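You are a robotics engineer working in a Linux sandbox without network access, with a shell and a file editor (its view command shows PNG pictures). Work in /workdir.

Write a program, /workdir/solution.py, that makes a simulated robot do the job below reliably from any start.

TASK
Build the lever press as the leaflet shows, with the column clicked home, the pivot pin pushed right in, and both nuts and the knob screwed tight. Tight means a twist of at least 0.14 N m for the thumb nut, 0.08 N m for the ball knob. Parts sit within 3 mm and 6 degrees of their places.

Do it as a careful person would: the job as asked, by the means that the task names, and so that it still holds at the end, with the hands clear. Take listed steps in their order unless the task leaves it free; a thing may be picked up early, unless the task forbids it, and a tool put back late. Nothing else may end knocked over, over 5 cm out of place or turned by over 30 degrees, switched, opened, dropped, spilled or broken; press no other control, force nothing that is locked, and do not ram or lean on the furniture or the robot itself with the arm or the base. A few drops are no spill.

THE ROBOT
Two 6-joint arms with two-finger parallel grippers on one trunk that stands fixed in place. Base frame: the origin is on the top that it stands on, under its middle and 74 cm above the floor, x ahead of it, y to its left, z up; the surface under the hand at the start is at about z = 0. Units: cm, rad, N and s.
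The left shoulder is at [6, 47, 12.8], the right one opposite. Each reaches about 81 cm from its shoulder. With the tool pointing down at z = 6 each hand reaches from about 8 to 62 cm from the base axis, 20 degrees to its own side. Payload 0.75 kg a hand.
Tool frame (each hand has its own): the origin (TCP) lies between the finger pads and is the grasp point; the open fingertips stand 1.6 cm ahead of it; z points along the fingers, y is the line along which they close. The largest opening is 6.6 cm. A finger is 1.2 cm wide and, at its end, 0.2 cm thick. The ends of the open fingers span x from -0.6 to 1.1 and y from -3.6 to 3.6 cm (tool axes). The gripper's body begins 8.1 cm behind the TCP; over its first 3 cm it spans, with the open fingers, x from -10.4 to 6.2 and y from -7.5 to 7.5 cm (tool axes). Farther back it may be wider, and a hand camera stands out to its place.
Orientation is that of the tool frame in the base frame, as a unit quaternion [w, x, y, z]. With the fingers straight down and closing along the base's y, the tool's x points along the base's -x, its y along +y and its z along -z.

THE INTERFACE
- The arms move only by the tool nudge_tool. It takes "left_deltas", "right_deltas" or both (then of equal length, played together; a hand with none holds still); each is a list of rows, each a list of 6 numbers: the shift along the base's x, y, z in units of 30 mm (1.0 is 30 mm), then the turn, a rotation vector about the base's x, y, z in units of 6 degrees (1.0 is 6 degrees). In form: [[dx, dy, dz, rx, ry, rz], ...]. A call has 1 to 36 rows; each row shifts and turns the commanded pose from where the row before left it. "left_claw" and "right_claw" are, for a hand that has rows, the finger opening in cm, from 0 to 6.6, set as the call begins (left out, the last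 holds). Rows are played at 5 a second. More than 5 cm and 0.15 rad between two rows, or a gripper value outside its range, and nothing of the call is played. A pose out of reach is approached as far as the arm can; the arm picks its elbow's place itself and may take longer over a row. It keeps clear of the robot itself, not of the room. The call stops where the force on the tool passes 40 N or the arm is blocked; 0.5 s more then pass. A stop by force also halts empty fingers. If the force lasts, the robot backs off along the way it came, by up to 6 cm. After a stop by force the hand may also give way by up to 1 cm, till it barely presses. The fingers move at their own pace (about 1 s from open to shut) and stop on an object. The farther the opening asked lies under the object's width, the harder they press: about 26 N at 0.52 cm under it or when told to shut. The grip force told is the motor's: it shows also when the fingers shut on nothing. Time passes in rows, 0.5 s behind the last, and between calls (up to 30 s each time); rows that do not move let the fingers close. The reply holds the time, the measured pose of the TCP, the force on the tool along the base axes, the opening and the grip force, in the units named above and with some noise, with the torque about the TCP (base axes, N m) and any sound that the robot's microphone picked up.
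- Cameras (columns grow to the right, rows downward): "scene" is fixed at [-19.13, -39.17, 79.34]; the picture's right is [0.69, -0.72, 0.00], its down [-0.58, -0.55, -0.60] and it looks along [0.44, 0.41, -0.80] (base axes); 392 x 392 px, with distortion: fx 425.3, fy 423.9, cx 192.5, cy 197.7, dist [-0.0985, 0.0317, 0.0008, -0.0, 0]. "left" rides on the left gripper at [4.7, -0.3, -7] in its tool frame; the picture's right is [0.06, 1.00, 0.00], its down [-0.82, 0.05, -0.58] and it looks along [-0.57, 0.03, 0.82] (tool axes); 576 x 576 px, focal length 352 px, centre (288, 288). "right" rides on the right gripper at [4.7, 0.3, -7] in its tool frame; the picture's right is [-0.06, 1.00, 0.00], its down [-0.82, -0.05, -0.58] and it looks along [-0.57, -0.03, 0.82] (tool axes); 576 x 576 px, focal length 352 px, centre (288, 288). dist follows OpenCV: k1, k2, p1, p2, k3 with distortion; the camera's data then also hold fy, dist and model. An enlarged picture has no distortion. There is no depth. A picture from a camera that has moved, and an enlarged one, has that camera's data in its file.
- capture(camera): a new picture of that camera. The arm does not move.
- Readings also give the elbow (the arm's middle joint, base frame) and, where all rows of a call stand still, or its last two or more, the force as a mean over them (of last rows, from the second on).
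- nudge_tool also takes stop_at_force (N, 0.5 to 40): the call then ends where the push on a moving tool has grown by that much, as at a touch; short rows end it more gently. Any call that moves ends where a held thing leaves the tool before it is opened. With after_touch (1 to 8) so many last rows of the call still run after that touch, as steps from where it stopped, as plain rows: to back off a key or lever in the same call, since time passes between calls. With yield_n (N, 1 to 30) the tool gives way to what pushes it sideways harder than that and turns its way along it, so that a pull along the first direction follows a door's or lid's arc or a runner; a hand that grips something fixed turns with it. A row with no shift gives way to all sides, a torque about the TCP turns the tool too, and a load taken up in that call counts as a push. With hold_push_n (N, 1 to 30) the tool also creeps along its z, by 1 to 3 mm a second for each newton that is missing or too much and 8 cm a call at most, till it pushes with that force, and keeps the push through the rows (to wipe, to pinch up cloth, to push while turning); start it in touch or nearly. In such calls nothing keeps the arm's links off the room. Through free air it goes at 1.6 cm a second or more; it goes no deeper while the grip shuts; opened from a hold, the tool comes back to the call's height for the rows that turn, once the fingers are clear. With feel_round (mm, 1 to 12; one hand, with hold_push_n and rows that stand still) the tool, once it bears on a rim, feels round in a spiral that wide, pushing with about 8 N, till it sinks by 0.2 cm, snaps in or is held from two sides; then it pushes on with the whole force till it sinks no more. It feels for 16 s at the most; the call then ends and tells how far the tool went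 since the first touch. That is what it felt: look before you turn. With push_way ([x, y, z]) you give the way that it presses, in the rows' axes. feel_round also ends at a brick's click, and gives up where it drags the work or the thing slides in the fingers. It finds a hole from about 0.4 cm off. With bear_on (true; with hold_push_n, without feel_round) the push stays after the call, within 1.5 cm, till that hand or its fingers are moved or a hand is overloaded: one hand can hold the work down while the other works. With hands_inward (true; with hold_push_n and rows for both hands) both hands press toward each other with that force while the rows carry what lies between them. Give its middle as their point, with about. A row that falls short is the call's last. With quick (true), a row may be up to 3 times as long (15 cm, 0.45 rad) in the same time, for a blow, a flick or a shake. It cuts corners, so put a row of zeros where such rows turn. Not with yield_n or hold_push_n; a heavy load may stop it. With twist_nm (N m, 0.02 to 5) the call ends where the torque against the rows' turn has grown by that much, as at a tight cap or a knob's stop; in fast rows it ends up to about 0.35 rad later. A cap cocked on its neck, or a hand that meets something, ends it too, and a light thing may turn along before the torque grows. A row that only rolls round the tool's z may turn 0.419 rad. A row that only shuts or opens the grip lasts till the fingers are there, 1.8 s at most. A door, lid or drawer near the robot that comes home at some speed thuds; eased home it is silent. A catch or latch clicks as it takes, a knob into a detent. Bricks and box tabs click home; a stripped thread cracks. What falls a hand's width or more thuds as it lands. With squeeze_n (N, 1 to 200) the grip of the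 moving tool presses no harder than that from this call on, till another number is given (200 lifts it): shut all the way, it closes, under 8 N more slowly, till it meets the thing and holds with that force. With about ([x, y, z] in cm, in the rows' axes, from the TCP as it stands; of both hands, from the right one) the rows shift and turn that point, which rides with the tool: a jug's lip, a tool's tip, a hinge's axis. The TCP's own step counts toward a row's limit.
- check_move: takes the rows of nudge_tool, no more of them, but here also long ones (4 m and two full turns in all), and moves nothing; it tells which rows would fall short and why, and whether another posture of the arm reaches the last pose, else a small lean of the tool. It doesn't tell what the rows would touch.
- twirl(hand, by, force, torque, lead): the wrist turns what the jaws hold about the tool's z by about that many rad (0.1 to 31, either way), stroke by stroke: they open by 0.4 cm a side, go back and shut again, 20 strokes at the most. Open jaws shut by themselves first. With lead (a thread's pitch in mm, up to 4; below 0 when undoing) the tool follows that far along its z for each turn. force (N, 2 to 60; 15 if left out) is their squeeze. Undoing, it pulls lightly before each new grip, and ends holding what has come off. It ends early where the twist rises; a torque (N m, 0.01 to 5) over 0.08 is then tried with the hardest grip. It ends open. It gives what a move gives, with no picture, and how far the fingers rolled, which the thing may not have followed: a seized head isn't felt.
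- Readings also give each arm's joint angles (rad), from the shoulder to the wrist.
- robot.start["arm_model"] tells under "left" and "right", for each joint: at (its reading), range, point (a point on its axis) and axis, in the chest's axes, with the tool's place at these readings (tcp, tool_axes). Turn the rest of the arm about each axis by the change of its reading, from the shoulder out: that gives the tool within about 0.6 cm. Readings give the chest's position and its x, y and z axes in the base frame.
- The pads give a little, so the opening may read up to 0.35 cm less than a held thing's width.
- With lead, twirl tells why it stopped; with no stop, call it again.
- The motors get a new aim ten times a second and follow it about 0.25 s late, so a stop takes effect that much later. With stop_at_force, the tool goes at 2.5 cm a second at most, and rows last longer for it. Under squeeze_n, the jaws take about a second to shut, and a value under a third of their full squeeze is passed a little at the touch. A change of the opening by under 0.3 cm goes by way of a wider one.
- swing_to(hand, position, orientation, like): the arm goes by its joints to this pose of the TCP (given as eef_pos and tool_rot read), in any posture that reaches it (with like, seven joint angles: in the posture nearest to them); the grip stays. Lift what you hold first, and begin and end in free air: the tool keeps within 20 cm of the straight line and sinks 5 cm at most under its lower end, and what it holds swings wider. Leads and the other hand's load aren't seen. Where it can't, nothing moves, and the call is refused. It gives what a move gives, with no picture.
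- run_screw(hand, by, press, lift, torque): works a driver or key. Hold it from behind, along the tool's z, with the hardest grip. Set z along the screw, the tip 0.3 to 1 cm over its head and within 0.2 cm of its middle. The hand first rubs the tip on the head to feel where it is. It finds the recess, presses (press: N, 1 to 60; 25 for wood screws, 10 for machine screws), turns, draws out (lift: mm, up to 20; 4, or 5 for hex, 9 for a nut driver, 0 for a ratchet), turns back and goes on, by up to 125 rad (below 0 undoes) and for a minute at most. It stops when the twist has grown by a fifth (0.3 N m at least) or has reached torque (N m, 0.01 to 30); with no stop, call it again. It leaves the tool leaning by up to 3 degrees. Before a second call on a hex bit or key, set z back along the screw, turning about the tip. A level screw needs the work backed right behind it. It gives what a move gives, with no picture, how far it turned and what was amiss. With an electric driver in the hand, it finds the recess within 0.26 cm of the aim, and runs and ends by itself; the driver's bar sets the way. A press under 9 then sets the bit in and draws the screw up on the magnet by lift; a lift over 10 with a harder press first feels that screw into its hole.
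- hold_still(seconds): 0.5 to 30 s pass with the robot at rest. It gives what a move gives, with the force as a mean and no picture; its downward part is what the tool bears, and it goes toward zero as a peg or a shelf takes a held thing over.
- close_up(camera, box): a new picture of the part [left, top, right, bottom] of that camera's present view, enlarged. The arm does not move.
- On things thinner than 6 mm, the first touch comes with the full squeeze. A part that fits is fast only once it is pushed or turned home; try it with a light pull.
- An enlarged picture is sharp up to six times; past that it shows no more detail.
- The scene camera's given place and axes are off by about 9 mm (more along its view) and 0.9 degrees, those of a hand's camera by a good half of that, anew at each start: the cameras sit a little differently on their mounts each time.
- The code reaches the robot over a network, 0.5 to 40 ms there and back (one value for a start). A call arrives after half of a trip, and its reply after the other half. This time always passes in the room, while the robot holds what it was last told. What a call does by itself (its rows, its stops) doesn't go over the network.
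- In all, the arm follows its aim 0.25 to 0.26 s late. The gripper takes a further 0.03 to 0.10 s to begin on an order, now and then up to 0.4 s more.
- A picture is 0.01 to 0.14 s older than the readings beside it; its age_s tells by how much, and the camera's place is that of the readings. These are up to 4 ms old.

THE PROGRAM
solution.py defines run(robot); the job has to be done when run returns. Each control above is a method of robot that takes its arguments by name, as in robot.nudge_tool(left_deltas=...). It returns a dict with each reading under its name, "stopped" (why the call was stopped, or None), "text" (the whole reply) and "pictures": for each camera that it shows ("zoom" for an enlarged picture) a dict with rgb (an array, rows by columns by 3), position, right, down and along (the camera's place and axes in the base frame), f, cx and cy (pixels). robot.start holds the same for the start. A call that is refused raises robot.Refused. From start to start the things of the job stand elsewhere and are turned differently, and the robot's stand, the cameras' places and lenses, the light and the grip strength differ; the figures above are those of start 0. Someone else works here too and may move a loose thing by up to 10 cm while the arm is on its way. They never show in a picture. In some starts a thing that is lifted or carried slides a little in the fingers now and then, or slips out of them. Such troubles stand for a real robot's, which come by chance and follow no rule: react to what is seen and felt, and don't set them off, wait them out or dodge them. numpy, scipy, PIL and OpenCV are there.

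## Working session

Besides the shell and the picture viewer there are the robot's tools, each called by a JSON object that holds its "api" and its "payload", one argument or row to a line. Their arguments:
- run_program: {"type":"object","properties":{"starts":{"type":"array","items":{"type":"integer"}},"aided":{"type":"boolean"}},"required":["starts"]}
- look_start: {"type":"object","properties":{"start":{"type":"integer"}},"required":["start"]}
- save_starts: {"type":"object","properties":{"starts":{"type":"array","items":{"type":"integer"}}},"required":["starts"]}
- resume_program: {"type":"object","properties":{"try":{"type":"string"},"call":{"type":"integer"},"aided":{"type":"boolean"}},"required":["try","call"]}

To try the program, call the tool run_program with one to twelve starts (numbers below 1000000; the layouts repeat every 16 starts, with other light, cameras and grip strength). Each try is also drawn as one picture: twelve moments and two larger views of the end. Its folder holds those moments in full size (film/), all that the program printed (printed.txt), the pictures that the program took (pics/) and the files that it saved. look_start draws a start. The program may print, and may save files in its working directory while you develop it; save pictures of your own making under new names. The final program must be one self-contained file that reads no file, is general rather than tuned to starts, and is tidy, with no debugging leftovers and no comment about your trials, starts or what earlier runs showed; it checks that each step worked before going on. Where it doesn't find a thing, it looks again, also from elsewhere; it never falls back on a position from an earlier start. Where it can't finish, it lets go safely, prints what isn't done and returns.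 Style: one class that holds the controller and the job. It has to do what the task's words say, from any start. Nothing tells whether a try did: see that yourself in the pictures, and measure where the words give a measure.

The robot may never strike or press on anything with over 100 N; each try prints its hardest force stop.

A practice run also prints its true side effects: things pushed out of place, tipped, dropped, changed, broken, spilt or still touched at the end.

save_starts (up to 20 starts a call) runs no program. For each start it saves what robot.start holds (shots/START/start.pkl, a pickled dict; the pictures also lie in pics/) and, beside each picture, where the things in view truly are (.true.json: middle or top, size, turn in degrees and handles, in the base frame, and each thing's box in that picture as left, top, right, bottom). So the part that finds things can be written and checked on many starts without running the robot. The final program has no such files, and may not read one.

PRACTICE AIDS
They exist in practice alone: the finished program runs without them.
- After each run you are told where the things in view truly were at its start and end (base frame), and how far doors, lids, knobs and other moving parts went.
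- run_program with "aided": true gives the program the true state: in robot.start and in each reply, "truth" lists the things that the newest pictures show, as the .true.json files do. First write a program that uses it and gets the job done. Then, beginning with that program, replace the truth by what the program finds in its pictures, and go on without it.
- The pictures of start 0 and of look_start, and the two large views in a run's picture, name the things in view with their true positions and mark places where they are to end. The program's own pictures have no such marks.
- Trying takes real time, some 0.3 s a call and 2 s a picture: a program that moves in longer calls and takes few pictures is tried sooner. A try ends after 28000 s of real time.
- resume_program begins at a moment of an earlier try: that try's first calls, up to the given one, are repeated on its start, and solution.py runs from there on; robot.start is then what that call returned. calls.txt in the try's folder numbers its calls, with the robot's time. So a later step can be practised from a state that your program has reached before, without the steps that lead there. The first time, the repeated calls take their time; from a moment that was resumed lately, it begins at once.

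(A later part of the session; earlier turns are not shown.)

```bash
cd /workdir; cat src/a_geom.py src/b_kit.py
```

```text
from contextlib import suppress
from functools import lru_cache
from types import SimpleNamespace

import cv2
import numpy as np
from scipy.spatial import ConvexHull
from scipy.spatial.transform import Rotation

# A plain record that equals only itself.
Bag = type("Bag", (SimpleNamespace,), {"__eq__": object.__eq__, "__hash__": object.__hash__})

# ---------------------------------------------------------------- frames (cm, rad)

PI = np.pi
DEG = PI / 180
X, Y, Z = np.eye(3)
norm = np.linalg.norm


def rot(vector):
    return cv2.Rodrigues(np.asarray(vector, float))[0]


def rotvec(matrix):
    return Rotation.from_matrix(matrix[..., :3, :3]).as_rotvec()


def frame(position=(0, 0, 0), axes=np.eye(3)):
    pose = np.eye(4)
    pose[:3, :3], pose[:3, 3] = axes, position
    return pose


def turn(vector):
    return frame(axes=rot(vector))


def inv(pose):
    return frame(-pose[:3, 3] @ pose[:3, :3], pose[:3, :3].T)


def carry(pose, points):
    return np.asarray(points, float) @ pose[:3, :3].T + pose[:3, 3]


def step(twist):
    return frame(twist[:3], rot(twist[3:]))


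def twist_of(pose):
    return np.concatenate([pose[..., :3, 3], rotvec(pose)], -1)


def adjoint(pose):
    """Takes a twist in the pose's own frame to the frame that the pose is given in."""
    axes = pose[:3, :3]
    return np.block([[axes, np.cross(np.eye(3), pose[:3, 3]) @ axes], [np.zeros((3, 3)), axes]])


def unit(vectors):
    return vectors / np.maximum(norm(vectors, axis=-1, keepdims=True), 1e-12)


def wrap(angle, period=2 * PI):
    return (angle + period / 2) % period - period / 2


def heading(pose):
    return np.arctan2(pose[1, 0], pose[0, 0])


def swing(start, end):
    """The shortest rotation that takes one direction to another, as a vector."""
    axis = np.cross(start, end)
    return unit(axis) * np.arctan2(norm(axis), start @ end)


# ---------------------------------------------------------------- solid models

def square(x, y, *levels):
    """Corners of stacked rectangles, each given as (z, half length, half width)."""
    return np.array([(x + i * a, y + j * b, z) for z, a, b in levels for i in (-1, 1) for j in (-1, 1)])


def lathe(x, y, *levels, sides=28):
    """Corners of stacked circles, each given as (z, radius)."""
    angles = np.arange(sides) * 2 * PI / sides
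    return np.array([(x + r * np.cos(a), y + r * np.sin(a), z) for z, r in levels for a in angles])


def crosswise(x, z, *levels):
    """A lathed solid along y."""
    return lathe(x, z, *levels)[:, [0, 2, 1]]


def slab(outline, half):
    """An outline in x and z, given a thickness along y."""
    return np.array([(x, y, z) for x, z in outline for y in (-half, half)])


def block(x, y, a, b, low, high, radius=0.0):
    """A box with rounded edges."""
    core = square(x, y, (low + radius, a - radius, b - radius), (high - radius, a - radius, b - radius))
    arc = np.array([(np.cos(t), np.sin(t), 0) for t in np.radians([0, 20, 45, 70, 90])])
    rounds = np.vstack([np.roll(arc, k, 1) for k in range(3)]) * radius
    return np.unique(np.vstack([c + rounds * np.sign(c - core.mean(0)) for c in core]).round(6), axis=0)


def make_shape(solids, holes=(), spacing=0.15, ball=None, berth=0.0):
    """A union of convex solids less convex holes, with sample points along all of its edges."""
    planes, rows = [], []
    for index, corners in enumerate([*solids, *holes]):
        hull = ConvexHull(corners)
        planes.append(hull.equations[np.unique(hull.equations.round(4) + 0.0, axis=0, return_index=True)[1]])
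        side = 1 if index < len(solids) else -1
        for face, others in enumerate(hull.neighbors):
            for k, other in enumerate(others):
                one, two = hull.equations[[face, other], :3]
                if other < face or one @ two > 0.9999:
                    continue
                a, b = corners[np.delete(hull.simplices[face], k)]
                length = norm(b - a)
                middle = unit(one + two)
                crease = 1.0 if one @ two < 0.88 else 0.3 * (length > 0.5 and np.sort(abs(middle))[1] > 0.7 and one @ two < 0.95)
                if not crease and length < 0.15:
                    continue
                count = max(1, round(length / spacing))
                for t in (np.arange(count) + 0.5) / count:
                    rows.append([*a + (b - a) * t, *(b - a) / length, *one, *two, *middle * side,
                                 crease, length / count, index])
    rows = np.array(rows)
    corners = np.vstack(solids)
    shape = Bag(solids=list(solids), planes=np.vstack(planes), starts=np.cumsum([0] + [len(p) for p in planes[:-1]]),
                ball=ball, berth=berth, corners=corners[ConvexHull(corners).vertices], low=corners.min(0), high=corners.max(0))
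    shape.middle, shape.radius = (shape.low + shape.high) / 2, norm(shape.high - shape.low) / 2
    across = np.cross(rows[:, 3:6], rows[:, 12:15])
    filled = sum(inside(shape, rows[:, :3] + 0.012 * (np.cos(a) * rows[:, 12:15] + np.sin(a) * across)).astype(int)
                 for a in (np.arange(24) + 0.37) * PI / 12)
    real = (filled > 0) & (filled < 23) & ((abs(filled - 12) > 1) | (rows[:, 15] < 1))
    shape.edges = rows[real & ((rows[:, 15] == 1) | (rows[:, 17] < len(solids)))]
    skin = np.vstack([corners, rows[rows[:, 17] < len(solids), :3]])
    shape.skin = skin[np.unique((skin / (4 * spacing)).round() + 0.0, axis=0, return_index=True)[1]]
    scatter = np.random.default_rng(0).uniform(shape.low, shape.high, (400, 3))
    shape.core = scatter[inside(shape, scatter)][:80]
    return shape


def depths(shape, points):
    """How far the points lie outside each solid and hole (below zero within it)."""
    return np.maximum.reduceat(points @ shape.planes[:, :3].T + shape.planes[:, 3], shape.starts, axis=1)


def inside(shape, points):
    within, count = depths(shape, points) < 0, len(shape.solids)
    return within[:, :count].any(1) & ~within[:, count:].any(1)


def hides(shape, points, eye):
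    """Whether the shape lies between each point and the eye (all in the shape's frame)."""
    span = norm(eye - points, axis=1)[:, None]
    rate = (eye - points) / span @ shape.planes[:, :3].T
    rate[abs(rate) < 1e-9] = 1e-9
    cut = -(points @ shape.planes[:, :3].T + shape.planes[:, 3]) / rate
    enter = np.maximum(np.maximum.reduceat(np.where(rate < 0, cut, -1e9), shape.starts, axis=1), 0.04)
    leave = np.minimum(np.minimum.reduceat(np.where(rate > 0, cut, 1e9), shape.starts, axis=1), span)
    count = len(shape.solids)
    probe = np.hstack([enter[:, :count], leave[:, count:]])[:, :, None] + 0.01
    within = (probe > enter[:, None]) & (probe < leave[:, None])
    return (within[..., :count].any(2) & ~within[..., count:].any(2)).any(1)


def gaps(bodies, obstacles, far=4.0):
    """The free distance from the bodies to each obstacle; both are lists of shapes with their poses."""
    middles = np.array([carry(pose, shape.middle) for shape, pose in obstacles])
    radii, berths = np.array([(shape.radius, shape.berth) for shape, _ in obstacles]).T
    result = far + berths
    for shape, pose in bodies:
        for k in np.flatnonzero(norm(middles - carry(pose, shape.middle), axis=1) < radii + shape.radius + result):
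            other, between = obstacles[k][0], inv(obstacles[k][1]) @ pose
            middle = carry(between, shape.middle)
            if norm(middle - np.clip(middle, other.low, other.high)) < shape.radius + result[k]:
                result[k] = min(result[k], depths(other, carry(between, shape.skin))[:, :len(other.solids)].min(),
                                depths(shape, carry(inv(between), other.skin))[:, :len(shape.solids)].min())
    return result - berths


# ---------------------------------------------------------------- the kit

def bore(x, y, radius, low, high, chamfer):
    """A round hole with a chamfered mouth."""
    return [lathe(x, y, (low, radius), (high - chamfer, radius)),
            lathe(x, y, (high - chamfer, radius), (high, radius + chamfer))]


def pocket(x, a, b, low, high, chamfer):
    """A rectangular hole with a chamfered mouth."""
    return [square(x, 0, (low, a, b), (high - chamfer, a, b)),
            square(x, 0, (high - chamfer, a, b), (high, a + chamfer, b + chamfer))]


def pin_hole(x, z, half):
    """A hole along y, chamfered at both ends."""
    return [crosswise(x, z, (0.1 - half, 0.415), (half - 0.1, 0.415)),
            *(crosswise(x, z, (s * (half - 0.1), 0.415), (s * half, 0.515)) for s in (-1, 1))]


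SHAPES = {
    "base": make_shape(
        [block(0, 0, 9.5, 4.8, 0, 1.4, 0.3), block(-6, 0, 2.2, 2.2, 1.25, 3.8, 0.13), block(6.45, 0, 0.8, 3.6, 1.3, 2.75, 0.1),
         *(lathe(0.5, y, (1.2, 0.29), (3.6, 0.29), (3.7, 0.2)) for y in (-3.2, 3.2))],
        pocket(-6, 1.22, 1.22, 1.4, 3.8, 0.16) + pocket(6.45, 0.27, 2.83, 1.4, 2.75, 0.13), 0.25),
    "plate": make_shape([block(0, 0, 2, 4.4, 0, 1)],
                        pocket(0, 1.13, 1.83, 0, 1, 0.1) + bore(0, -3.2, 0.34, 0, 1, 0.1) + bore(0, 3.2, 0.34, 0, 1, 0.1)),
    "nut": make_shape([lathe(0, 0, (0.4, 1.1), (1.3, 1.1), (1.4, 1.06)), lathe(0, 0, (0, 0.7), (0.4, 0.7))],
                      bore(0, 0, 0.34, 0, 1.4, 0.08)),
    "nest": make_shape([square(0, 0, (0, 1.04, 1.74), (0.06, 1.1, 1.8), (2.33, 1.1, 1.8))],
                       pocket(0, 0.34, 1.35, 1.2, 2.33, 0.06)),
    "guard": make_shape([square(0, 0, (0, 0.24, 2.8), (5.6, 0.24, 2.8), (6, 0.24, 2.4))]),
    "column": make_shape([square(0, 0, (0, 1.15, 1.15), (0.05, 1.2, 1.2), (9, 1.2, 1.2)),
                          square(0, 0, (9, 0.8, 0.8), (11.08, 0.8, 0.8), (11.23, 0.66, 0.66))]),
    "head": make_shape(
        [block(3.25, 0, 5.05, 1.7, 0, 2.4, 0.08), block(2.7, 0, 1.1, 0.635, 2.4, 6.8),
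         *(block(2.7, y, 1.1, 0.3825, 2.3, 8.8, 0.1) for y in (-1.0175, 1.0175))],
        [block(0, 0, 0.825, 0.825, 0, 2.4)] + bore(6.5, 0, 0.925, 0, 2.4, 0.12) + pin_hole(2.7, 7.6, 1.4), 0.2),
    "bush": make_shape([lathe(0, 0, (0, 0.83), (0.07, 0.9), (2.4, 0.9)), lathe(0, 0, (2.4, 1.3), (3.2, 1.3)),
                        lathe(0, 0, (3.2, 0.645), (3.7, 0.645))], bore(0, 0, 0.54, 0, 3.7, 0.08)),
    "spring": make_shape([lathe(0, 0, (0.21, 0.98), (1.99, 0.98))], [lathe(0, 0, (0.21, 0.745), (1.99, 0.745))]),
    "ram": make_shape([lathe(0, 0, (0, 0.4), (0.1, 0.5), (8.6, 0.5)), lathe(0, 0, (8.6, 1.1), (9.6, 1.1))]),
    "lever": make_shape(
        [slab([(-2.2, 0), (-1.23, 0), (-1.13, 0.1), (-1.13, 2), (-2.2, 2)], 0.6), block(0, 0, 1.13, 0.6, 0.4, 2),
         slab([(1.13, 0.1), (1.23, 0), (5.3, 0), (10.8, 1.1), (10.8, 2), (1.13, 2)], 0.6),
         lathe(9.95, 0, (2, 0.39), (3.1, 0.39), (3.2, 0.3))], pin_hole(0, 1.2, 0.6)),
    "pin": make_shape([lathe(0, 0, (-1.8, 1), (0, 1), sides=6)[:, [0, 2, 1]],
                       crosswise(0, 0, (0, 0.4), (2.88, 0.4), (3.1, 0.25))]),
    "knob": make_shape([lathe(0, 0, *((1.22 + 1.5 * np.sin(a), 1.5 * np.cos(a)) for a in np.linspace(-0.95, 1.45, 9)), sides=16)],
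                       ball=(1.22 * Z, 1.47)),
    "holder": make_shape([block(-2.6, 0, 2.2, 3.6, 0, 3), block(2.2, 0, 2.6, 3.6, 0, 1.58)],
                         [lathe(-2.6, 0, (0.4, 0.65), (3, 0.65)), block(2.6, 0, 0.4, 2.97, 0.4, 1.58)], 0.25),
    "leaflet": make_shape([slab([(-9.65, 0.2), (4.5, 26.5), (4.8, 26.35), (-9.35, 0.05)], 21)], spacing=0.5, berth=1.5),
}
SHAPES["spring"].corners = lathe(0, 0, (0, 1), (2.2, 1))  # It rests on its wire ends, beyond the rims that show.


def grip(point, across, width, tilt=0, blind=(0, 0)):
    """Where the pads meet a part, the line along which they close, the tool's best tilt about that line
    in degrees, and the tilts at which the part would hide itself from the hand's camera."""
    return Bag(point=np.array(point, float), across=across, width=width, tilt=tilt, blind=blind)


def kind(colour, turns, grips=(), host=None, places=(), depth=0.0, way=-Z, camera=None, hover=0.35, falls=()):
    """A part: its turns of symmetry (0 if round), its places on its host, how deep and which way it goes in,
    the side of the host from which that is best watched, how far out it is lined up, and the sides on which
    it can come to lie when it falls."""
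    spins = [turn(Z * angle) for angle in np.linspace(0, 2 * PI, turns or 24, endpoint=False)]
    return Bag(colour=colour, turns=turns, spins=spins, grips=grips, host=host, places=[frame(p) for p in places],
               depth=depth, way=way, camera=camera, hover=hover, rests=[-Z, *falls])


def slant(degrees):
    """The way down as a part sees it when it has tipped by that much about its y."""
    return rot(-Y * degrees * DEG) @ -Z


KINDS = {
    "base": kind("green", 1, [grip((-6, 0, 2.3), X, 4.4)]),
    "plate": kind("dark", 2, [grip((0, 0, 0.8), X, 4), grip((1.565, 0, 0.8), X, 0.87)], "base", [(0.5, 0, 1.4)], 2.3),
    "nut": kind("steel", 0, [grip((0, 0, z), X, 2.2) for z in (0.9, 0.5)], "plate", [(0, -3.2, 1), (0, 3.2, 1)], 1.3,
                falls=[X, Z]),
    "nest": kind("yellow", 2, [grip((0, 0, z), *side) for z in (1.95, 1.15) for side in ((X, 2.2), (Y, 3.6))],
                 "plate", [(0, 0, 0)], 1.0, hover=1.6, falls=[X, Y, Z]),
    "guard": kind("yellow", 2, [grip((0, 0, 5), X, 0.5), grip((0, 0, 4.8), Y, 5.6), grip((0.45, 0, 3.4), Y, 5.6),
                                grip((0.45, 0, 3), Z, 6)], "base", [(6.45, 0, 1.4)], 1.4, falls=[X]),
    "column": kind("steel", 4, [grip((0, 0, 10.2), X, 1.6), grip((0, 0, 5.5), X, 2.4)], "base", [(-6, 0, 1.4)], 2.4,
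                   camera=-X, falls=[X]),
    "head": kind("green", 1, [grip((2.7, 0, 7.4), Y, 2.8), grip((2.7, 0, 4.2), X, 2.2), grip((2.7, 0, 3.4), Y, 2.8)],
                 "column", [(0, 0, 9)], 2.25, camera=-X, falls=[Y, -Y, slant(125), slant(-118)]),
    "bush": kind("yellow", 0, [grip((0, 0, 3.1), X, 2.6), grip((0, 0, 2.7), X, 2.6), grip((0, 0, 1), X, 1.8)],
                 "head", [(6.5, 0, 0)], 2.4, camera=X, falls=[slant(80.3), Z]),
    "spring": kind("blue", 0, [grip((0, 0, z), X, 2) for z in (1.4, 1.1)], "head", [(6.5, 0, 3.2)], 0.5, camera=X,
                   falls=[X]),
    "ram": kind("steel", 0, [grip((0, 0, 9.2), X, 2.2, -8, (0, 50)), grip((0, 0, 6.6), X, 1, -8, (0, 50))],
                "head", [(6.5, 0, -3.2)], 8.6, camera=X, falls=[slant(86)]),
    "lever": kind("red", 1, [grip((3.5, 0, 1.2), Y, 1.2), grip((5.9, 0, 1.03), Z, 1.95, 90)], "head", [(2.7, 0, 6.4)], 2.0,
                  camera=-X, falls=[Y, -Y]),
    "pin": kind("steel", 1, [grip((0, -1.1, 0.05), X, 2, 15), grip((0, 0.65, 0), Y, 4.9)], "head", [(2.7, -1.4, 7.6)], 3.1,
                way=Y, camera=-Y, falls=[-Y]),
    "knob": kind("dark", 0, [grip((0, 0, 1.25), X, 2.9)], "lever", [(9.95, 0, 2)], 1.2, camera=X, falls=[X]),
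    "holder": kind("wood", 1),
    "leaflet": kind("steel", 1),
}
PLAINEST_FIRST = "base leaflet head lever holder spring nest bush knob plate column pin nut ram guard".split()
AHEAD = frame((0.55, 0, 0.2), rot(Y * 4 * DEG))
TWISTS = {"nut": 0.14, "knob": 0.08}
IN_HOLDER = {"ram": frame((-2.6, 0, 0.4)), "guard": frame((2.6, 0, 0.4))}


def resting(shape, down, yaw, place):
    """The pose of a shape that lies on the table with its middle over that place."""
    axes = rot(Z * yaw) @ (rot(X * PI) if down[2] > 0.99 else rot(swing(down, -Z)))
    return frame([*(place[:2] - (axes @ shape.middle)[:2]), -(shape.corners @ axes[2]).min()], axes)


def leanings(turns):
    """Ways down, about 20 degrees apart, for a part that leans on something."""
    return [rot(Z * yaw) @ slant(tip) for tip in range(20, 180, 20)
            for yaw in (np.arange(0, 2 * PI / turns, 0.4 / np.sin(tip * DEG)) if turns else [0])]
```

```bash
cd /workdir; cat src/h_steps.py
```

```text
    # ------------------------------------------------------------ the steps of the job

    def screw(self, arm, thing, home):
        """Runs the load down its thread in long strokes, then feels its way on until it is well tight."""
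        width, tight, tool = arm.opening, TWISTS[thing.name] + 0.105, frame(0.3 * Z * (thing.turned == 0)) @ home
        limit, twist, firm = thing.turned + 60, 0.0, 0
        while firm < 2:
            if thing.turned > limit:
                raise Setback(f"the {thing.name} does not take on its thread")
            if arm.side * arm.goal[5] > 2.79:
                tool = home
                self.set_claw(arm, width + 1.0, 2)
                self.spin(arm, tool, -2.8)
                arm.bias[:5] += 0.4 * np.clip(arm.goal - arm.joints, -0.01, 0.01)[:5]
                self.set_claw(arm, 0, 2)
                if abs(arm.opening - width) > 0.5:
                    raise Setback(f"the {thing.name} has left its stud")
            roll = arm.side * arm.goal[5]
            stride = min(max(33 - thing.turned, 0.06 if twist > 0.6 * tight else 0.2), 2.8 - roll)
            twist, thing.turned = self.spin(arm, tool, roll + stride), thing.turned + stride
            firm = (firm + 1) * (twist > tight)
            if twist > 0.1:
                self.note("@", round(thing.turned, 2), round(twist, 2), (arm.tool - home)[:3, 3], arm.opening, self.true(thing))

    def seat(self, arm, thing, home):
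        """Lets the load go home a stretch at a time, wiggling it on where it sticks. Gives how far it stays out."""
        way, pushes = self.named[thing.kind.host].pose[:3, :3] @ thing.kind.way, [5, 8, 11]
        left = (home - arm.tool)[:3, 3] @ way
        while left > 0.12 and pushes:
            aim = left - 1.7 if left > 1.8 else -0.3
            self.glide(arm, frame(-aim * way) @ home, 0.4, free=False)
            left = (home - arm.tool)[:3, 3] @ way
            self.note("left", (arm.tool - home)[:3, 3], self.true(thing))
            if left > max(aim + 0.45, 0.12):
                self.wiggle(arm, frame(-max(left - 0.4, 0) * way) @ home, way, pushes.pop(0))
                hold, left = arm.hold, (home - arm.tool)[:3, 3] @ way
                self.check_hold(self.look(arm))
                if norm(rotvec(inv(hold) @ arm.hold)) > 0.1:
                    raise Setback(f"the {thing.name} has turned in the fingers")
                self.note("wiggled", (arm.tool - home)[:3, 3], self.true(thing))
            elif aim < 0:
                break
        return left

    def click(self, arm, home):
        """Presses the column down, harder each time, until its catch is heard."""
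        for push in (6, 10, 15, 20):
            if not self.clicked:
                self.wiggle(arm, frame(-0.2 * Z) @ home, -Z, push)

    def hook(self, arm, thing, ahead):
        """Sets the lever down ahead of its place, nose first, and draws it back until its notch catches on the fork."""
        if self.seat(arm, thing, frame(0.15 * Z) @ ahead @ inv(arm.hold)) > 0.3:
            raise Setback("the lever sticks in the fork")
        for shift in (0.7, 1.1, 1.5):
            self.glide(arm, ahead @ frame((-shift, 0, -0.3)) @ inv(arm.hold), 0.15, free=False)
            self.note("hook", twist_of(AHEAD @ inv(ahead) @ arm.tool @ arm.hold), self.true(thing))
            if shift > 1 and (inv(ahead) @ arm.tool @ arm.hold)[0, 3] > 0.55 - shift:
                break

    def push(self, arm, thing, home):
        """Pushes the pin on by stages, watching how far it has truly gone in, since the press leans when it sticks."""
        head = self.named[thing.kind.host]
        way, snags = head.pose[:3, :3] @ thing.kind.way, 0
        aim = gap = (home - arm.tool)[:3, 3] @ way
        while gap > SEATED or gap - aim < 0.75:
            if gap - aim > 0.9:
                snags, aim = snags + 1, gap - 0.4
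                if snags > 4:
                    self.named["lever"].done = False
                    raise Setback("the pin sticks")
                self.wiggle(arm, frame(-aim * way) @ home, way, 2 + snags, 2 + 0.5 * snags)
            else:
                aim = max(aim - 1.0, min(aim - 0.25, -0.5))
                self.glide(arm, frame(-aim * way) @ home, 0.25, free=False)
            felt = (home - arm.tool)[:3, 3] @ way
            gap = min(self.shortfall(self.look(arm), thing), felt + 0.6)
            self.note("push", np.array([aim, felt, gap]), self.true(thing))

    def slide_base(self):
        """Slides the base, which is too heavy to lift, to where the arms can best work on it."""
        base, route = self.named["base"], self.base_route()
        grips = self.grips_at(base, base.pose, self.grips(base)) if route else []
        for plan in grips:
            tools = [pose @ plan.turns[0] @ inv(plan.hold.pose) for pose in route]
            if all(in_range(joints_for(plan.arm, tool)) and gaps(hand_bodies(tool, 6), self.scenery(base)).min() > 0.5 for tool in tools):
                arm, plan.take = plan.arm, plan.turns[0]
                self.grasp(base, plan)
                level = frame(0.2 * Z)
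                for tool in tools:
                    self.glide(arm, level @ tool, 0.4, free=False)
                lag = np.clip(twist_of(inv(arm.tool) @ tools[-1]), -2, 2) * [1, 1, 0, 0, 0, 1]
                self.glide(arm, level @ tools[-1] @ step(0.8 * lag), 0.4, free=False)
                self.let_go(arm)
                self.note("slid", len(route), (base.pose - route[-1])[:3, 3], heading(base.pose @ inv(route[-1])) / DEG)
                base.pose = resting(base.shape, -Z, heading(base.pose), carry(base.pose, base.shape.middle))
                if self.spot(view := self.look(arm), base) is None:
                    raise self.lose(view, base)
                return

    def advance(self, thing):
        """Takes a part one move nearer to being fitted: to a handier spot, or into its place."""
        host, depth = self.named[thing.kind.host], thing.kind.depth
        started = thing.host is host and (self.fast(thing) or thing.gap < depth - 0.3 and thing.name != "lever")
        plan, toppled = self.plan(thing), thing.pose[2, 2] < 0.9
        arm, way = plan.arm, host.pose[:3, :3] @ thing.kind.way
        self.note("=====", thing.name, arm.name, round(plan.cost, 1), (plan.hold.rank, plan.hold.tilt), plan.stop is not None and plan.stop[:3, 2:].T.ravel(), started)
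        thing.tried.append((plan.hold.rank, plan.hold.tilt))
        self.grasp(thing, plan)
        if started:
            home, arm.exit = frame(thing.gap * way) @ arm.tool @ arm.hold, -way * (depth + 0.5)
        else:
            self.lift(arm, toppled)
            if plan.stop is not None:
                self.put_down(arm, plan.stop)
                thing.tried, thing.lost = thing.tried[:-1], toppled
                return
            plan.give = AHEAD if thing.name == "lever" else plan.give
            home, thing.turned = self.enter(thing, plan), 0.0
        tool = home @ inv(arm.hold)
        if thing.name in TWISTS:
            self.screw(arm, thing, tool)
        elif thing.name == "lever":
            self.hook(arm, thing, home)
        elif thing.name == "pin":
            self.push(arm, thing, tool)
        elif self.seat(arm, thing, tool) > max(depth - 1.0, 0.35):
            raise Setback(f"the {thing.name} sticks on its way in")
        elif thing.name == "column":
            self.click(arm, tool)
        self.let_go(arm)
        thing.worked = self.clicked or thing.name != "column"
        self.inspect(thing)
        if not thing.done:
            raise Setback(f"the {thing.name} is not home")
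        self.save(thing.name)

    def fast(self, thing):
        """Whether a part may be held by its thread or its catch, so that it must not be pulled."""
        return thing.turned > 3 or thing.name == "column" and self.clicked

    def free_hand(self, arm):
        """After a setback: leaves a part that is fast where it is, puts any other load down, and rises clear."""
        thing, arm.goal, arm.bias = arm.load, arm.joints, np.clip(arm.bias, -0.008, 0.008)
        self.aim_at(arm, arm.joints)
        if thing:
            self.set_claw(arm, 0)
            if arm.opening < 0.15 or arm.exit.any() and self.fast(thing) or thing.name == "base":
                thing.lost = True
                self.let_go(arm)
                thing.pose = resting(thing.shape, -Z, heading(thing.pose), carry(thing.pose, thing.shape.middle))
            else:
                self.glide(arm, frame(arm.exit) @ arm.tool, 0.4, free=False)
                arm.exit = 0 * Z
                self.put_down(arm)
        else:
            self.set_claw(arm, arm.opening + 1.0 * (arm.claw == 0), 2)
            self.glide(arm, arm.tool @ frame(-3 * Z * (arm.tool[2, 3] < 24)), 0.6, free=False)
            self.rise(arm, 6)

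    def recover(self, thing):
        """Frees the hands. After trouble at the press it finds the base afresh and checks the last part that was fitted."""
        base, before, was_near = self.named["base"], self.parts[self.parts.index(thing) - 1], thing.near
        for arm in self.arms:
            self.free_hand(arm)
        base.lost |= any(part.lost and part.near for part in self.parts)
        for missing in (base, self.root(thing), thing):
            self.locate(missing)
        if was_near and before.done and not thing.near:
            self.inspect(before)

    def locate(self, thing):
        """Finds a missing thing: at its place on the press if it had come near that, or else wherever it lies."""
        if thing.lost and thing.near:
            self.inspect(thing)
        if thing.lost:
            thing.host, home = None, thing.pose
            self.seek(thing)
            miss = (inv(home) @ thing.pose)[:3, 3]
            thing.near = thing.near and norm(miss) < 0.6 and thing.pose[2, 2] > 0.99
            if thing.near:
                thing.host, thing.gap = self.named[thing.kind.host], abs(miss @ thing.kind.way)
            else:
                thing.turned = 0.0

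    def build(self):
        base, attempts, troubled = self.named["base"], [], False
        while (thing := next((part for part in self.parts if not part.done), None)) and attempts.count(thing) < 20:
            attempts.append(thing)
            try:
                if troubled or base.lost or self.root(thing).lost or thing.lost:
                    self.recover(thing)
                    troubled = False
                elif not base.done:
                    base.done = True
                    self.slide_base()
                else:
                    self.advance(thing)
                    if thing.done and thing.name == "knob":
                        self.inspect(self.named["pin"])
            except (Setback, self.robot.Refused) as why:
                print(f"Setback: {why}.")
                self.note("SETBACK", why)
                troubled = True
        self.finish([part.name for part in self.parts if not part.done])

    def finish(self, missing):
        """Lets go, takes both hands clear and says what is left to do."""
        for action in (self.free_hand, self.park):
            for arm in self.arms:
                try:
                    action(arm)
                except (Setback, self.robot.Refused) as why:
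                    print(f"While clearing away, {why}.")
        print(f"Not fitted: {', '.join(missing)}." if missing else "The press is built.")


def run(robot):
    builder = PressBuilder(robot)
    builder.survey()
    builder.build()
```

```bash
cd /workdir; cat src/g_plan.py
```

```text
    # ------------------------------------------------------------ choosing grips

    def grips(self, thing):
        """Each arm with each hold on a thing, the best first. Weight that hangs off the pads would turn it in them."""
        found, weight = [], thing.shape.core.mean(0)
        for hold in holds(thing.name):
            overhang = abs(np.cross(carry(hold.pose, weight) - PAD, hold.pose[:3, :3] @ thing.pose[2, :3])[1])
            cost = 0.7 * hold.rank + 0.04 * hold.askew + 0.6 * overhang + 0.7 * thing.tried.count((hold.rank, hold.tilt))
            found += [Bag(arm=arm, hold=hold, cost=cost, turns=[]) for arm in self.arms]
        return sorted(found, key=lambda grip: grip.cost)

    def stance(self, arm, thing, hold, pose, retreat=3 * Z, camera=None, banks=(0,)):
        """The best of the like turns in which a thing at that pose can be held, with room to come and go."""
        options, obstacles = [], self.scenery(thing)
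        for spin, bank in [(spin, bank) for spin in thing.kind.spins for bank in banks]:
            tool = pose @ spin @ inv(hold.pose) @ pivot(X * bank)
            if tool[2, 2] < 0.1 and off_table(tool, hold.opening):
                tools = [tool, frame(retreat) @ tool, frame(retreat + 2 * Z) @ tool, tool @ frame(-4 * Z)]
                joints = np.array([joints_for(arm, each) for each in tools])
                if in_range(joints):
                    aside = 0 if camera is None else 2 * (1 - tool[:3, 0] @ camera)
                    options.append(Bag(cost=strain(joints) + 0.03 * joints[0, 5] ** 2 + aside + 3 * abs(tool[2, 1]),
                                       pose=tool @ hold.pose, tools=tools))
        best = Bag(cost=np.inf)
        for option in sorted(options, key=lambda o: o.cost):
            if option.cost >= best.cost:
                break
            hands = [hand_bodies(tool, hold.opening - 0.1) for tool in option.tools]
            fingers = gaps([body for hand in hands for body in hand[:2]], obstacles).min()
            palm = gaps([body for hand in hands for body in hand[2:]], obstacles + [(TABLE, frame())]).min()
            option.cost += max(1.2 - fingers, 0) * 2 + max(2 - palm, 0) * 2
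            if fingers > 0.1 and palm > 0.5 and option.cost < best.cost:
                if gaps(hands[0], self.body[1:], 10.0).min() < 9:
                    option.cost += self.squeeze(arm, option.tools, hold.opening)
                best = option if option.cost < best.cost else best
        return best

    def squeeze(self, arm, tools, opening):
        """The cost of tool poses so near the arm's foot that the robot barely allows them, or not at all."""
        if not arm.load and abs(arm.claw - opening) > 0.3:
            self.set_claw(arm, opening)
        inward = unit((arm.shoulder - tools[0][:3, 3]) * [1, 1, 0])
        over = joint_line(arm.goal, drawn_in(arm, tools[-1], 24, 70), 5)
        for cost, margin in ((np.inf, -0.3 * Z), (3, 0.6 * (inward - Z))):
            if not self.allowed(arm, over + [joints_for(arm, frame(margin) @ tool) for tool in tools[::-1]], alone=True):
                return cost
        return 0

    def grips_at(self, thing, pose, among, bound=np.inf, count=12, **demands):
        """The best of the grips that also serve at this pose, each with the turn that it needs there."""
        found = []
        for grip in among:
            if grip.cost < bound:
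                stance = self.stance(grip.arm, thing, grip.hold, pose, **demands)
                if grip.cost + stance.cost < bound:
                    found.append(Bag(arm=grip.arm, hold=grip.hold, cost=grip.cost + stance.cost,
                                     turns=[*grip.turns, inv(pose) @ stance.pose]))
                    found = sorted(found, key=lambda each: each.cost)[:count]
                    bound = found[-1].cost if len(found) == count else bound
        return found

    def fitting(self, thing, among, bound=np.inf, count=6):
        """The best of the grips with which a part can be put in its place, with that place in the hand's view."""
        host, entry, fit = self.named[thing.kind.host], thing.kind, []
        axes, mouth = host.pose[:3, :3], np.maximum(entry.way, 0) * entry.depth + 2 * entry.way
        for grip in among:
            arm, hold = grip.arm, grip.hold
            pixel = project(arm.lens, carry(inv(arm.mount) @ hold.pose, mouth))
            if (abs(pixel / arm.lens.size - 0.5) < 0.42).all() and (thing.name not in TWISTS or hold.tilt == hold.rank == 0):
                fit.append(Bag(arm=arm, hold=hold, turns=grip.turns,
                               cost=grip.cost + 2 * hold.rank + 0.04 * hold.askew + (hold.askew / 25) ** 2))
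        return self.grips_at(thing, host.pose @ thing.seat, sorted(fit, key=lambda grip: grip.cost), bound, count,
                             retreat=-axes @ entry.way * (entry.depth + 0.3),
                             camera=None if entry.camera is None else axes @ entry.camera)

    def awkwardness(self, pose):
        """How hard the press would be to build with its base at that pose."""
        base, before, total = self.named["base"], [thing.pose for thing in self.things], 0.0
        base.pose = pose
        for thing in self.parts:
            own = min(self.arms, key=lambda arm: norm(thing.pose[:3, 3] - arm.shoulder))
            thing.pose = self.named[thing.kind.host].pose @ thing.seat
            grips = [grip for grip in self.grips(thing) if grip.hold.askew < 50]
            for grip in grips:
                grip.cost += (grip.arm is not own) * (9 if thing.name in IN_HOLDER else 2)
            cost = 0.3 * norm(thing.pose[:3, 3] - own.shoulder)
            total += min([cost] + [found.cost for found in self.fitting(thing, grips, cost, 1)]) ** 2 / 8
        for thing, old in zip(self.things, before):
            thing.pose = old
        return total

    def base_route(self):
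        """Free steps that slide the base to where the press is easier to build; none if it stands well enough."""
        base = self.named["base"]
        obstacles = self.scenery(base)
        need = np.minimum(gaps([(base.shape, base.pose)], obstacles), 1.8) - 0.1
        best = Bag(cost=self.awkwardness(base.pose) - 3, cell=(0, 0, 0), route=[])
        border, met = [best], {best.cell}
        for _ in range(6):
            here = min(border, key=lambda node: node.cost, default=best)
            border = [node for node in border if node is not here]
            for move in np.vstack([np.eye(3), -np.eye(3)]):
                x, y, yaw = cell = tuple(here.cell + move)
                pose = frame((3 * x, 3 * y, 0)) @ base.pose @ turn(Z * 0.3 * yaw)
                if cell not in met and (gaps([(base.shape, pose)], obstacles) > need).all():
                    border.append(Bag(cost=self.awkwardness(pose) + 0.7 * len(here.route), cell=cell, route=[*here.route, pose]))
                met.add(cell)
            best = min([best, *border], key=lambda node: node.cost)
            if all(node.cost > best.cost + 2 for node in border):
                break
        return best.route

    def clearings(self, thing, down):
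        """Poses in which a thing can lie on a free spot with that side down, each with a cost.
        Spots with room round them and between the arms come first."""
        shape, obstacles, spots = thing.shape, self.scenery(thing), []
        radius = norm(carry(resting(shape, down, 0, 0 * Z), shape.corners)[:, :2], axis=1).max()
        disc = make_shape([lathe(0, 0, (0.5, radius), (8, radius), sides=12)], spacing=0.6)
        places = [np.array([x, y, 0.0]) for x in range(8, 42, 3) for y in range(-33, 34, 3)]
        rooms = [gaps([(disc, frame(place))], obstacles).min() for place in places]
        costs = [max(norm(place - arm.shoulder) for arm in self.arms) - 3 * room for place, room in zip(places, rooms)]
        for k in np.argsort(costs):
            if rooms[k] > 0.8 and all(norm(places[k] - other) > 5 + 0.2 * len(spots) for other in spots):
                spots.append(places[k])
        turns = thing.kind.turns if abs(down[2]) > 0.99 else 1
        return [(0.4 * rank, resting(shape, down, yaw, spot)) for rank, spot in enumerate(spots)
                for yaw in (np.arange(0, 2 * PI / turns, PI / 6) if turns else [0])]

    def relay(self, thing, rest, takes, onward, best):
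        """Improves on a plan, if it can, by laying the thing down where one of the onward grips can take it up."""
        takes = [grip for grip in takes if rest in grip.hold.lies][:5]
        for extra, stop in self.clearings(thing, thing.kind.rests[rest]) if takes and onward else []:
            extra += (8 if thing.name in IN_HOLDER else 2) + 3 * (rest > 0)
            for second in self.grips_at(thing, stop, onward, best.cost - extra - takes[0].cost, 1):
                for best in self.grips_at(thing, stop, takes, best.cost - extra - second.cost, 1):
                    best.cost, best.stop = best.cost + second.cost + extra, stop
        return best

    def plan(self, thing):
        """The best grip for taking a part to its place or, where that serves better, first to a free spot,
        on which it is stood up or at least laid more handily."""
        grips = self.grips(thing)
        for banks in ((0,), (-0.2, 0.2)):
            takes = self.grips_at(thing, thing.pose, grips, count=16, banks=banks)
            best = (self.fitting(thing, takes, count=1) or [Bag(cost=np.inf)])[0]
            best.stop = None
            for rest in range(len(thing.kind.rests)):
                if rest == 0 or best.cost > 12 and thing.pose[2, 2] < 0.9:
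                    there = [grip for grip in grips if rest in grip.hold.lies]
                    standing = [grip for grip in there if rest and 0 in grip.hold.lies]
                    best = self.relay(thing, rest, takes, standing or self.fitting(thing, there), best)
            if best.cost < np.inf:
                best.take, best.give = best.turns
                return best
        thing.lost = not thing.host
        raise Setback(f"there is no grip that takes the {thing.name} to its place")

    # ------------------------------------------------------------ taking and giving

    def grasp(self, thing, plan):
        arm, hold = plan.arm, plan.hold
        reach = plan.take @ inv(hold.pose)
        self.make_way(arm)
        self.set_claw(arm, hold.opening, 2)
        self.travel(arm, self.vantage(arm, thing, thing.pose @ reach @ frame(-5 * Z)))
        seen = self.spot(view := self.look(arm), thing)
        if seen is not None:
            self.glide(arm, seen @ reach @ frame(-4 * Z))
            self.glide(arm, seen @ reach @ frame(-2 * Z), 0.5)
            seen = self.follow(view := self.look(arm), thing, seen)
        if seen is not None:
            self.settle(arm, seen @ reach @ frame(-2 * Z), within=(0.1, 0.15))
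            self.glide(arm, seen @ reach, 0.4, free=False)
            seen = self.follow(view := self.look(arm), thing, seen)
        if seen is None:
            raise self.lose(view, thing)
        if norm((arm.tool - seen @ reach)[:3, 3]) < 0.7:
            self.set_claw(arm, 0)
        self.note("took", (arm.tool - seen @ reach)[:3, 3], arm.opening)
        if abs(arm.opening - hold.width + 0.1) > 0.35:
            thing.lost = not thing.host
            raise Setback(f"the fingers missed the {thing.name}")
        miss = twist_of(frame(-PAD) @ inv(arm.tool) @ seen @ reach @ frame(PAD))
        arm.hold = arm.grasp = frame(PAD) @ step(miss * [1, 0, 1, 0, 1, 0]) @ frame(-PAD) @ hold.pose
        arm.load, thing.pose, thing.host, thing.worked = thing, None, None, False

    def lift(self, arm, toppled):
        """Raises the load until it hangs free, even if it swings down, and looks how it lies in the fingers."""
        longest = norm(carry(arm.hold, arm.load.shape.corners) - PAD, axis=1).max()
        self.glide(arm, frame(max(4.5, toppled * (longest + 1 - arm.tool[2, 3])) * Z) @ arm.tool)
        self.check_hold(self.look(arm))

    def enter(self, thing, plan):
        """Lines the load up with its place and starts it in. Gives the load's pose once it is home."""
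        arm, host, depth = plan.arm, self.named[thing.kind.host], thing.kind.depth
        out, tip, hover = -host.pose[:3, :3] @ thing.kind.way, np.maximum(thing.kind.way, 0) * depth, thing.kind.hover

        def over(seen, gap):
            return frame(out * (depth + gap)) @ seen @ thing.seat @ plan.give @ inv(arm.hold)

        for _ in range(5):
            self.travel(arm, self.vantage(arm, host, over(host.pose, hover + 1.65)))
            view = self.look(arm)
            self.check_hold(view)
            slid = twist_of(frame(-PAD) @ arm.hold @ inv(plan.hold.pose) @ frame(PAD))
            limits = (0.3, 0.5, 0.08) if thing.name in TWISTS else (1.5, 1.5, 0.5) if thing.name in IN_HOLDER else (0.6, 0.55, 0.25)
            if (abs(slid[::2]) > limits).any() and len(thing.tried) < 5:
                raise Setback(f"the {thing.name} has slid in the fingers")
            seen = self.spot(view, host)
            if seen is None:
                raise self.lose(view, host)
            thing.near = True
            self.glide(arm, over(seen, hover + 1.45))
            self.glide(arm, over(seen, hover + 0.15), 0.4)
            view = self.look(arm)
            self.check_hold(view)
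            seen = self.follow(view, host, seen)
            if seen is None:
                continue
            home = seen @ thing.seat @ plan.give
            self.settle(arm, over(seen, hover), carry(arm.hold, tip), (0.045, 0.15), out)
            self.note("settled", carry(arm.tool @ arm.hold, tip) - carry(home, tip), self.true(thing))
            started, arm.exit = over(seen, -0.7), out * (depth + 0.5)
            self.glide(arm, started, 0.25, free=False)
            for sway in (2.5, 4):
                self.note("entered", carry(arm.tool @ arm.hold, tip) - carry(home, tip), self.true(thing))
                if (arm.tool - started)[:3, 3] @ out > 0.4:
                    self.wiggle(arm, started, -out, 4, sway)
            self.check_hold(self.look(arm))
            self.note("entered", carry(arm.tool @ arm.hold, tip) - carry(home, tip), self.true(thing))
            pose = arm.tool @ arm.hold
            if (carry(pose, tip) - carry(home, tip)) @ out < depth - 0.27 and norm(rotvec(inv(home) @ pose)) < 0.1:
                return home
            arm.goal, arm.exit = arm.joints, 0 * Z
            self.glide(arm, frame(1.5 * out) @ arm.tool, 0.4, free=False)
        raise Setback(f"the {thing.name} would not go in")

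    def let_go(self, arm):
        thing, arm.load, arm.exit = arm.load, None, 0 * Z
        thing.pose, arm.goal, arm.sense = arm.tool @ arm.hold, arm.joints, np.zeros(6)
        self.drive(arm, [arm.joints], free=False)
        self.set_claw(arm, arm.opening + 1.4)
        self.glide(arm, arm.tool @ frame(-4.5 * Z), 0.6)

    def refuge(self, arm, *stops):
        """A pose in which the load can be put down as it is held: one of the stops, or on a free spot, upright if possible."""
        thing, hold = arm.load, Bag(pose=arm.hold, opening=min(arm.opening + 1.5, 6.6))
        for down in (None, *thing.kind.rests, arm.hold[2, :3]):
            best = Bag(cost=12, pose=None)
            for extra, stop in [(0, stop) for stop in stops] if down is None else self.clearings(thing, down):
                if extra < best.cost:
                    stance = self.stance(arm, thing, hold, frame(0.3 * Z) @ stop)
                    stance.cost += extra
                    best = stance if stance.cost < best.cost else best
            if best.pose is not None:
                return frame(-0.3 * Z) @ best.pose
        raise Setback(f"there is nowhere to put the {thing.name} down")

    def put_down(self, arm, *stops):
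        thing = arm.load
        for _ in range(3):
            pose, hold = self.refuge(arm, *stops), arm.hold
            self.travel(arm, frame(3 * Z) @ pose @ inv(hold))
            self.check_hold(self.look(arm))
            if norm(rotvec(inv(hold) @ arm.hold)) < 0.1:
                hold = arm.hold
                break
        thing.near = False
        self.glide(arm, frame(1.2 * Z) @ pose @ inv(hold), 0.5)
        self.glide(arm, frame(-0.3 * Z) @ pose @ inv(hold), 0.3, free=False)
        self.let_go(arm)
        thing.pose = pose
        if self.spot(view := self.look(arm), thing) is None:
            raise self.lose(view, thing)
```

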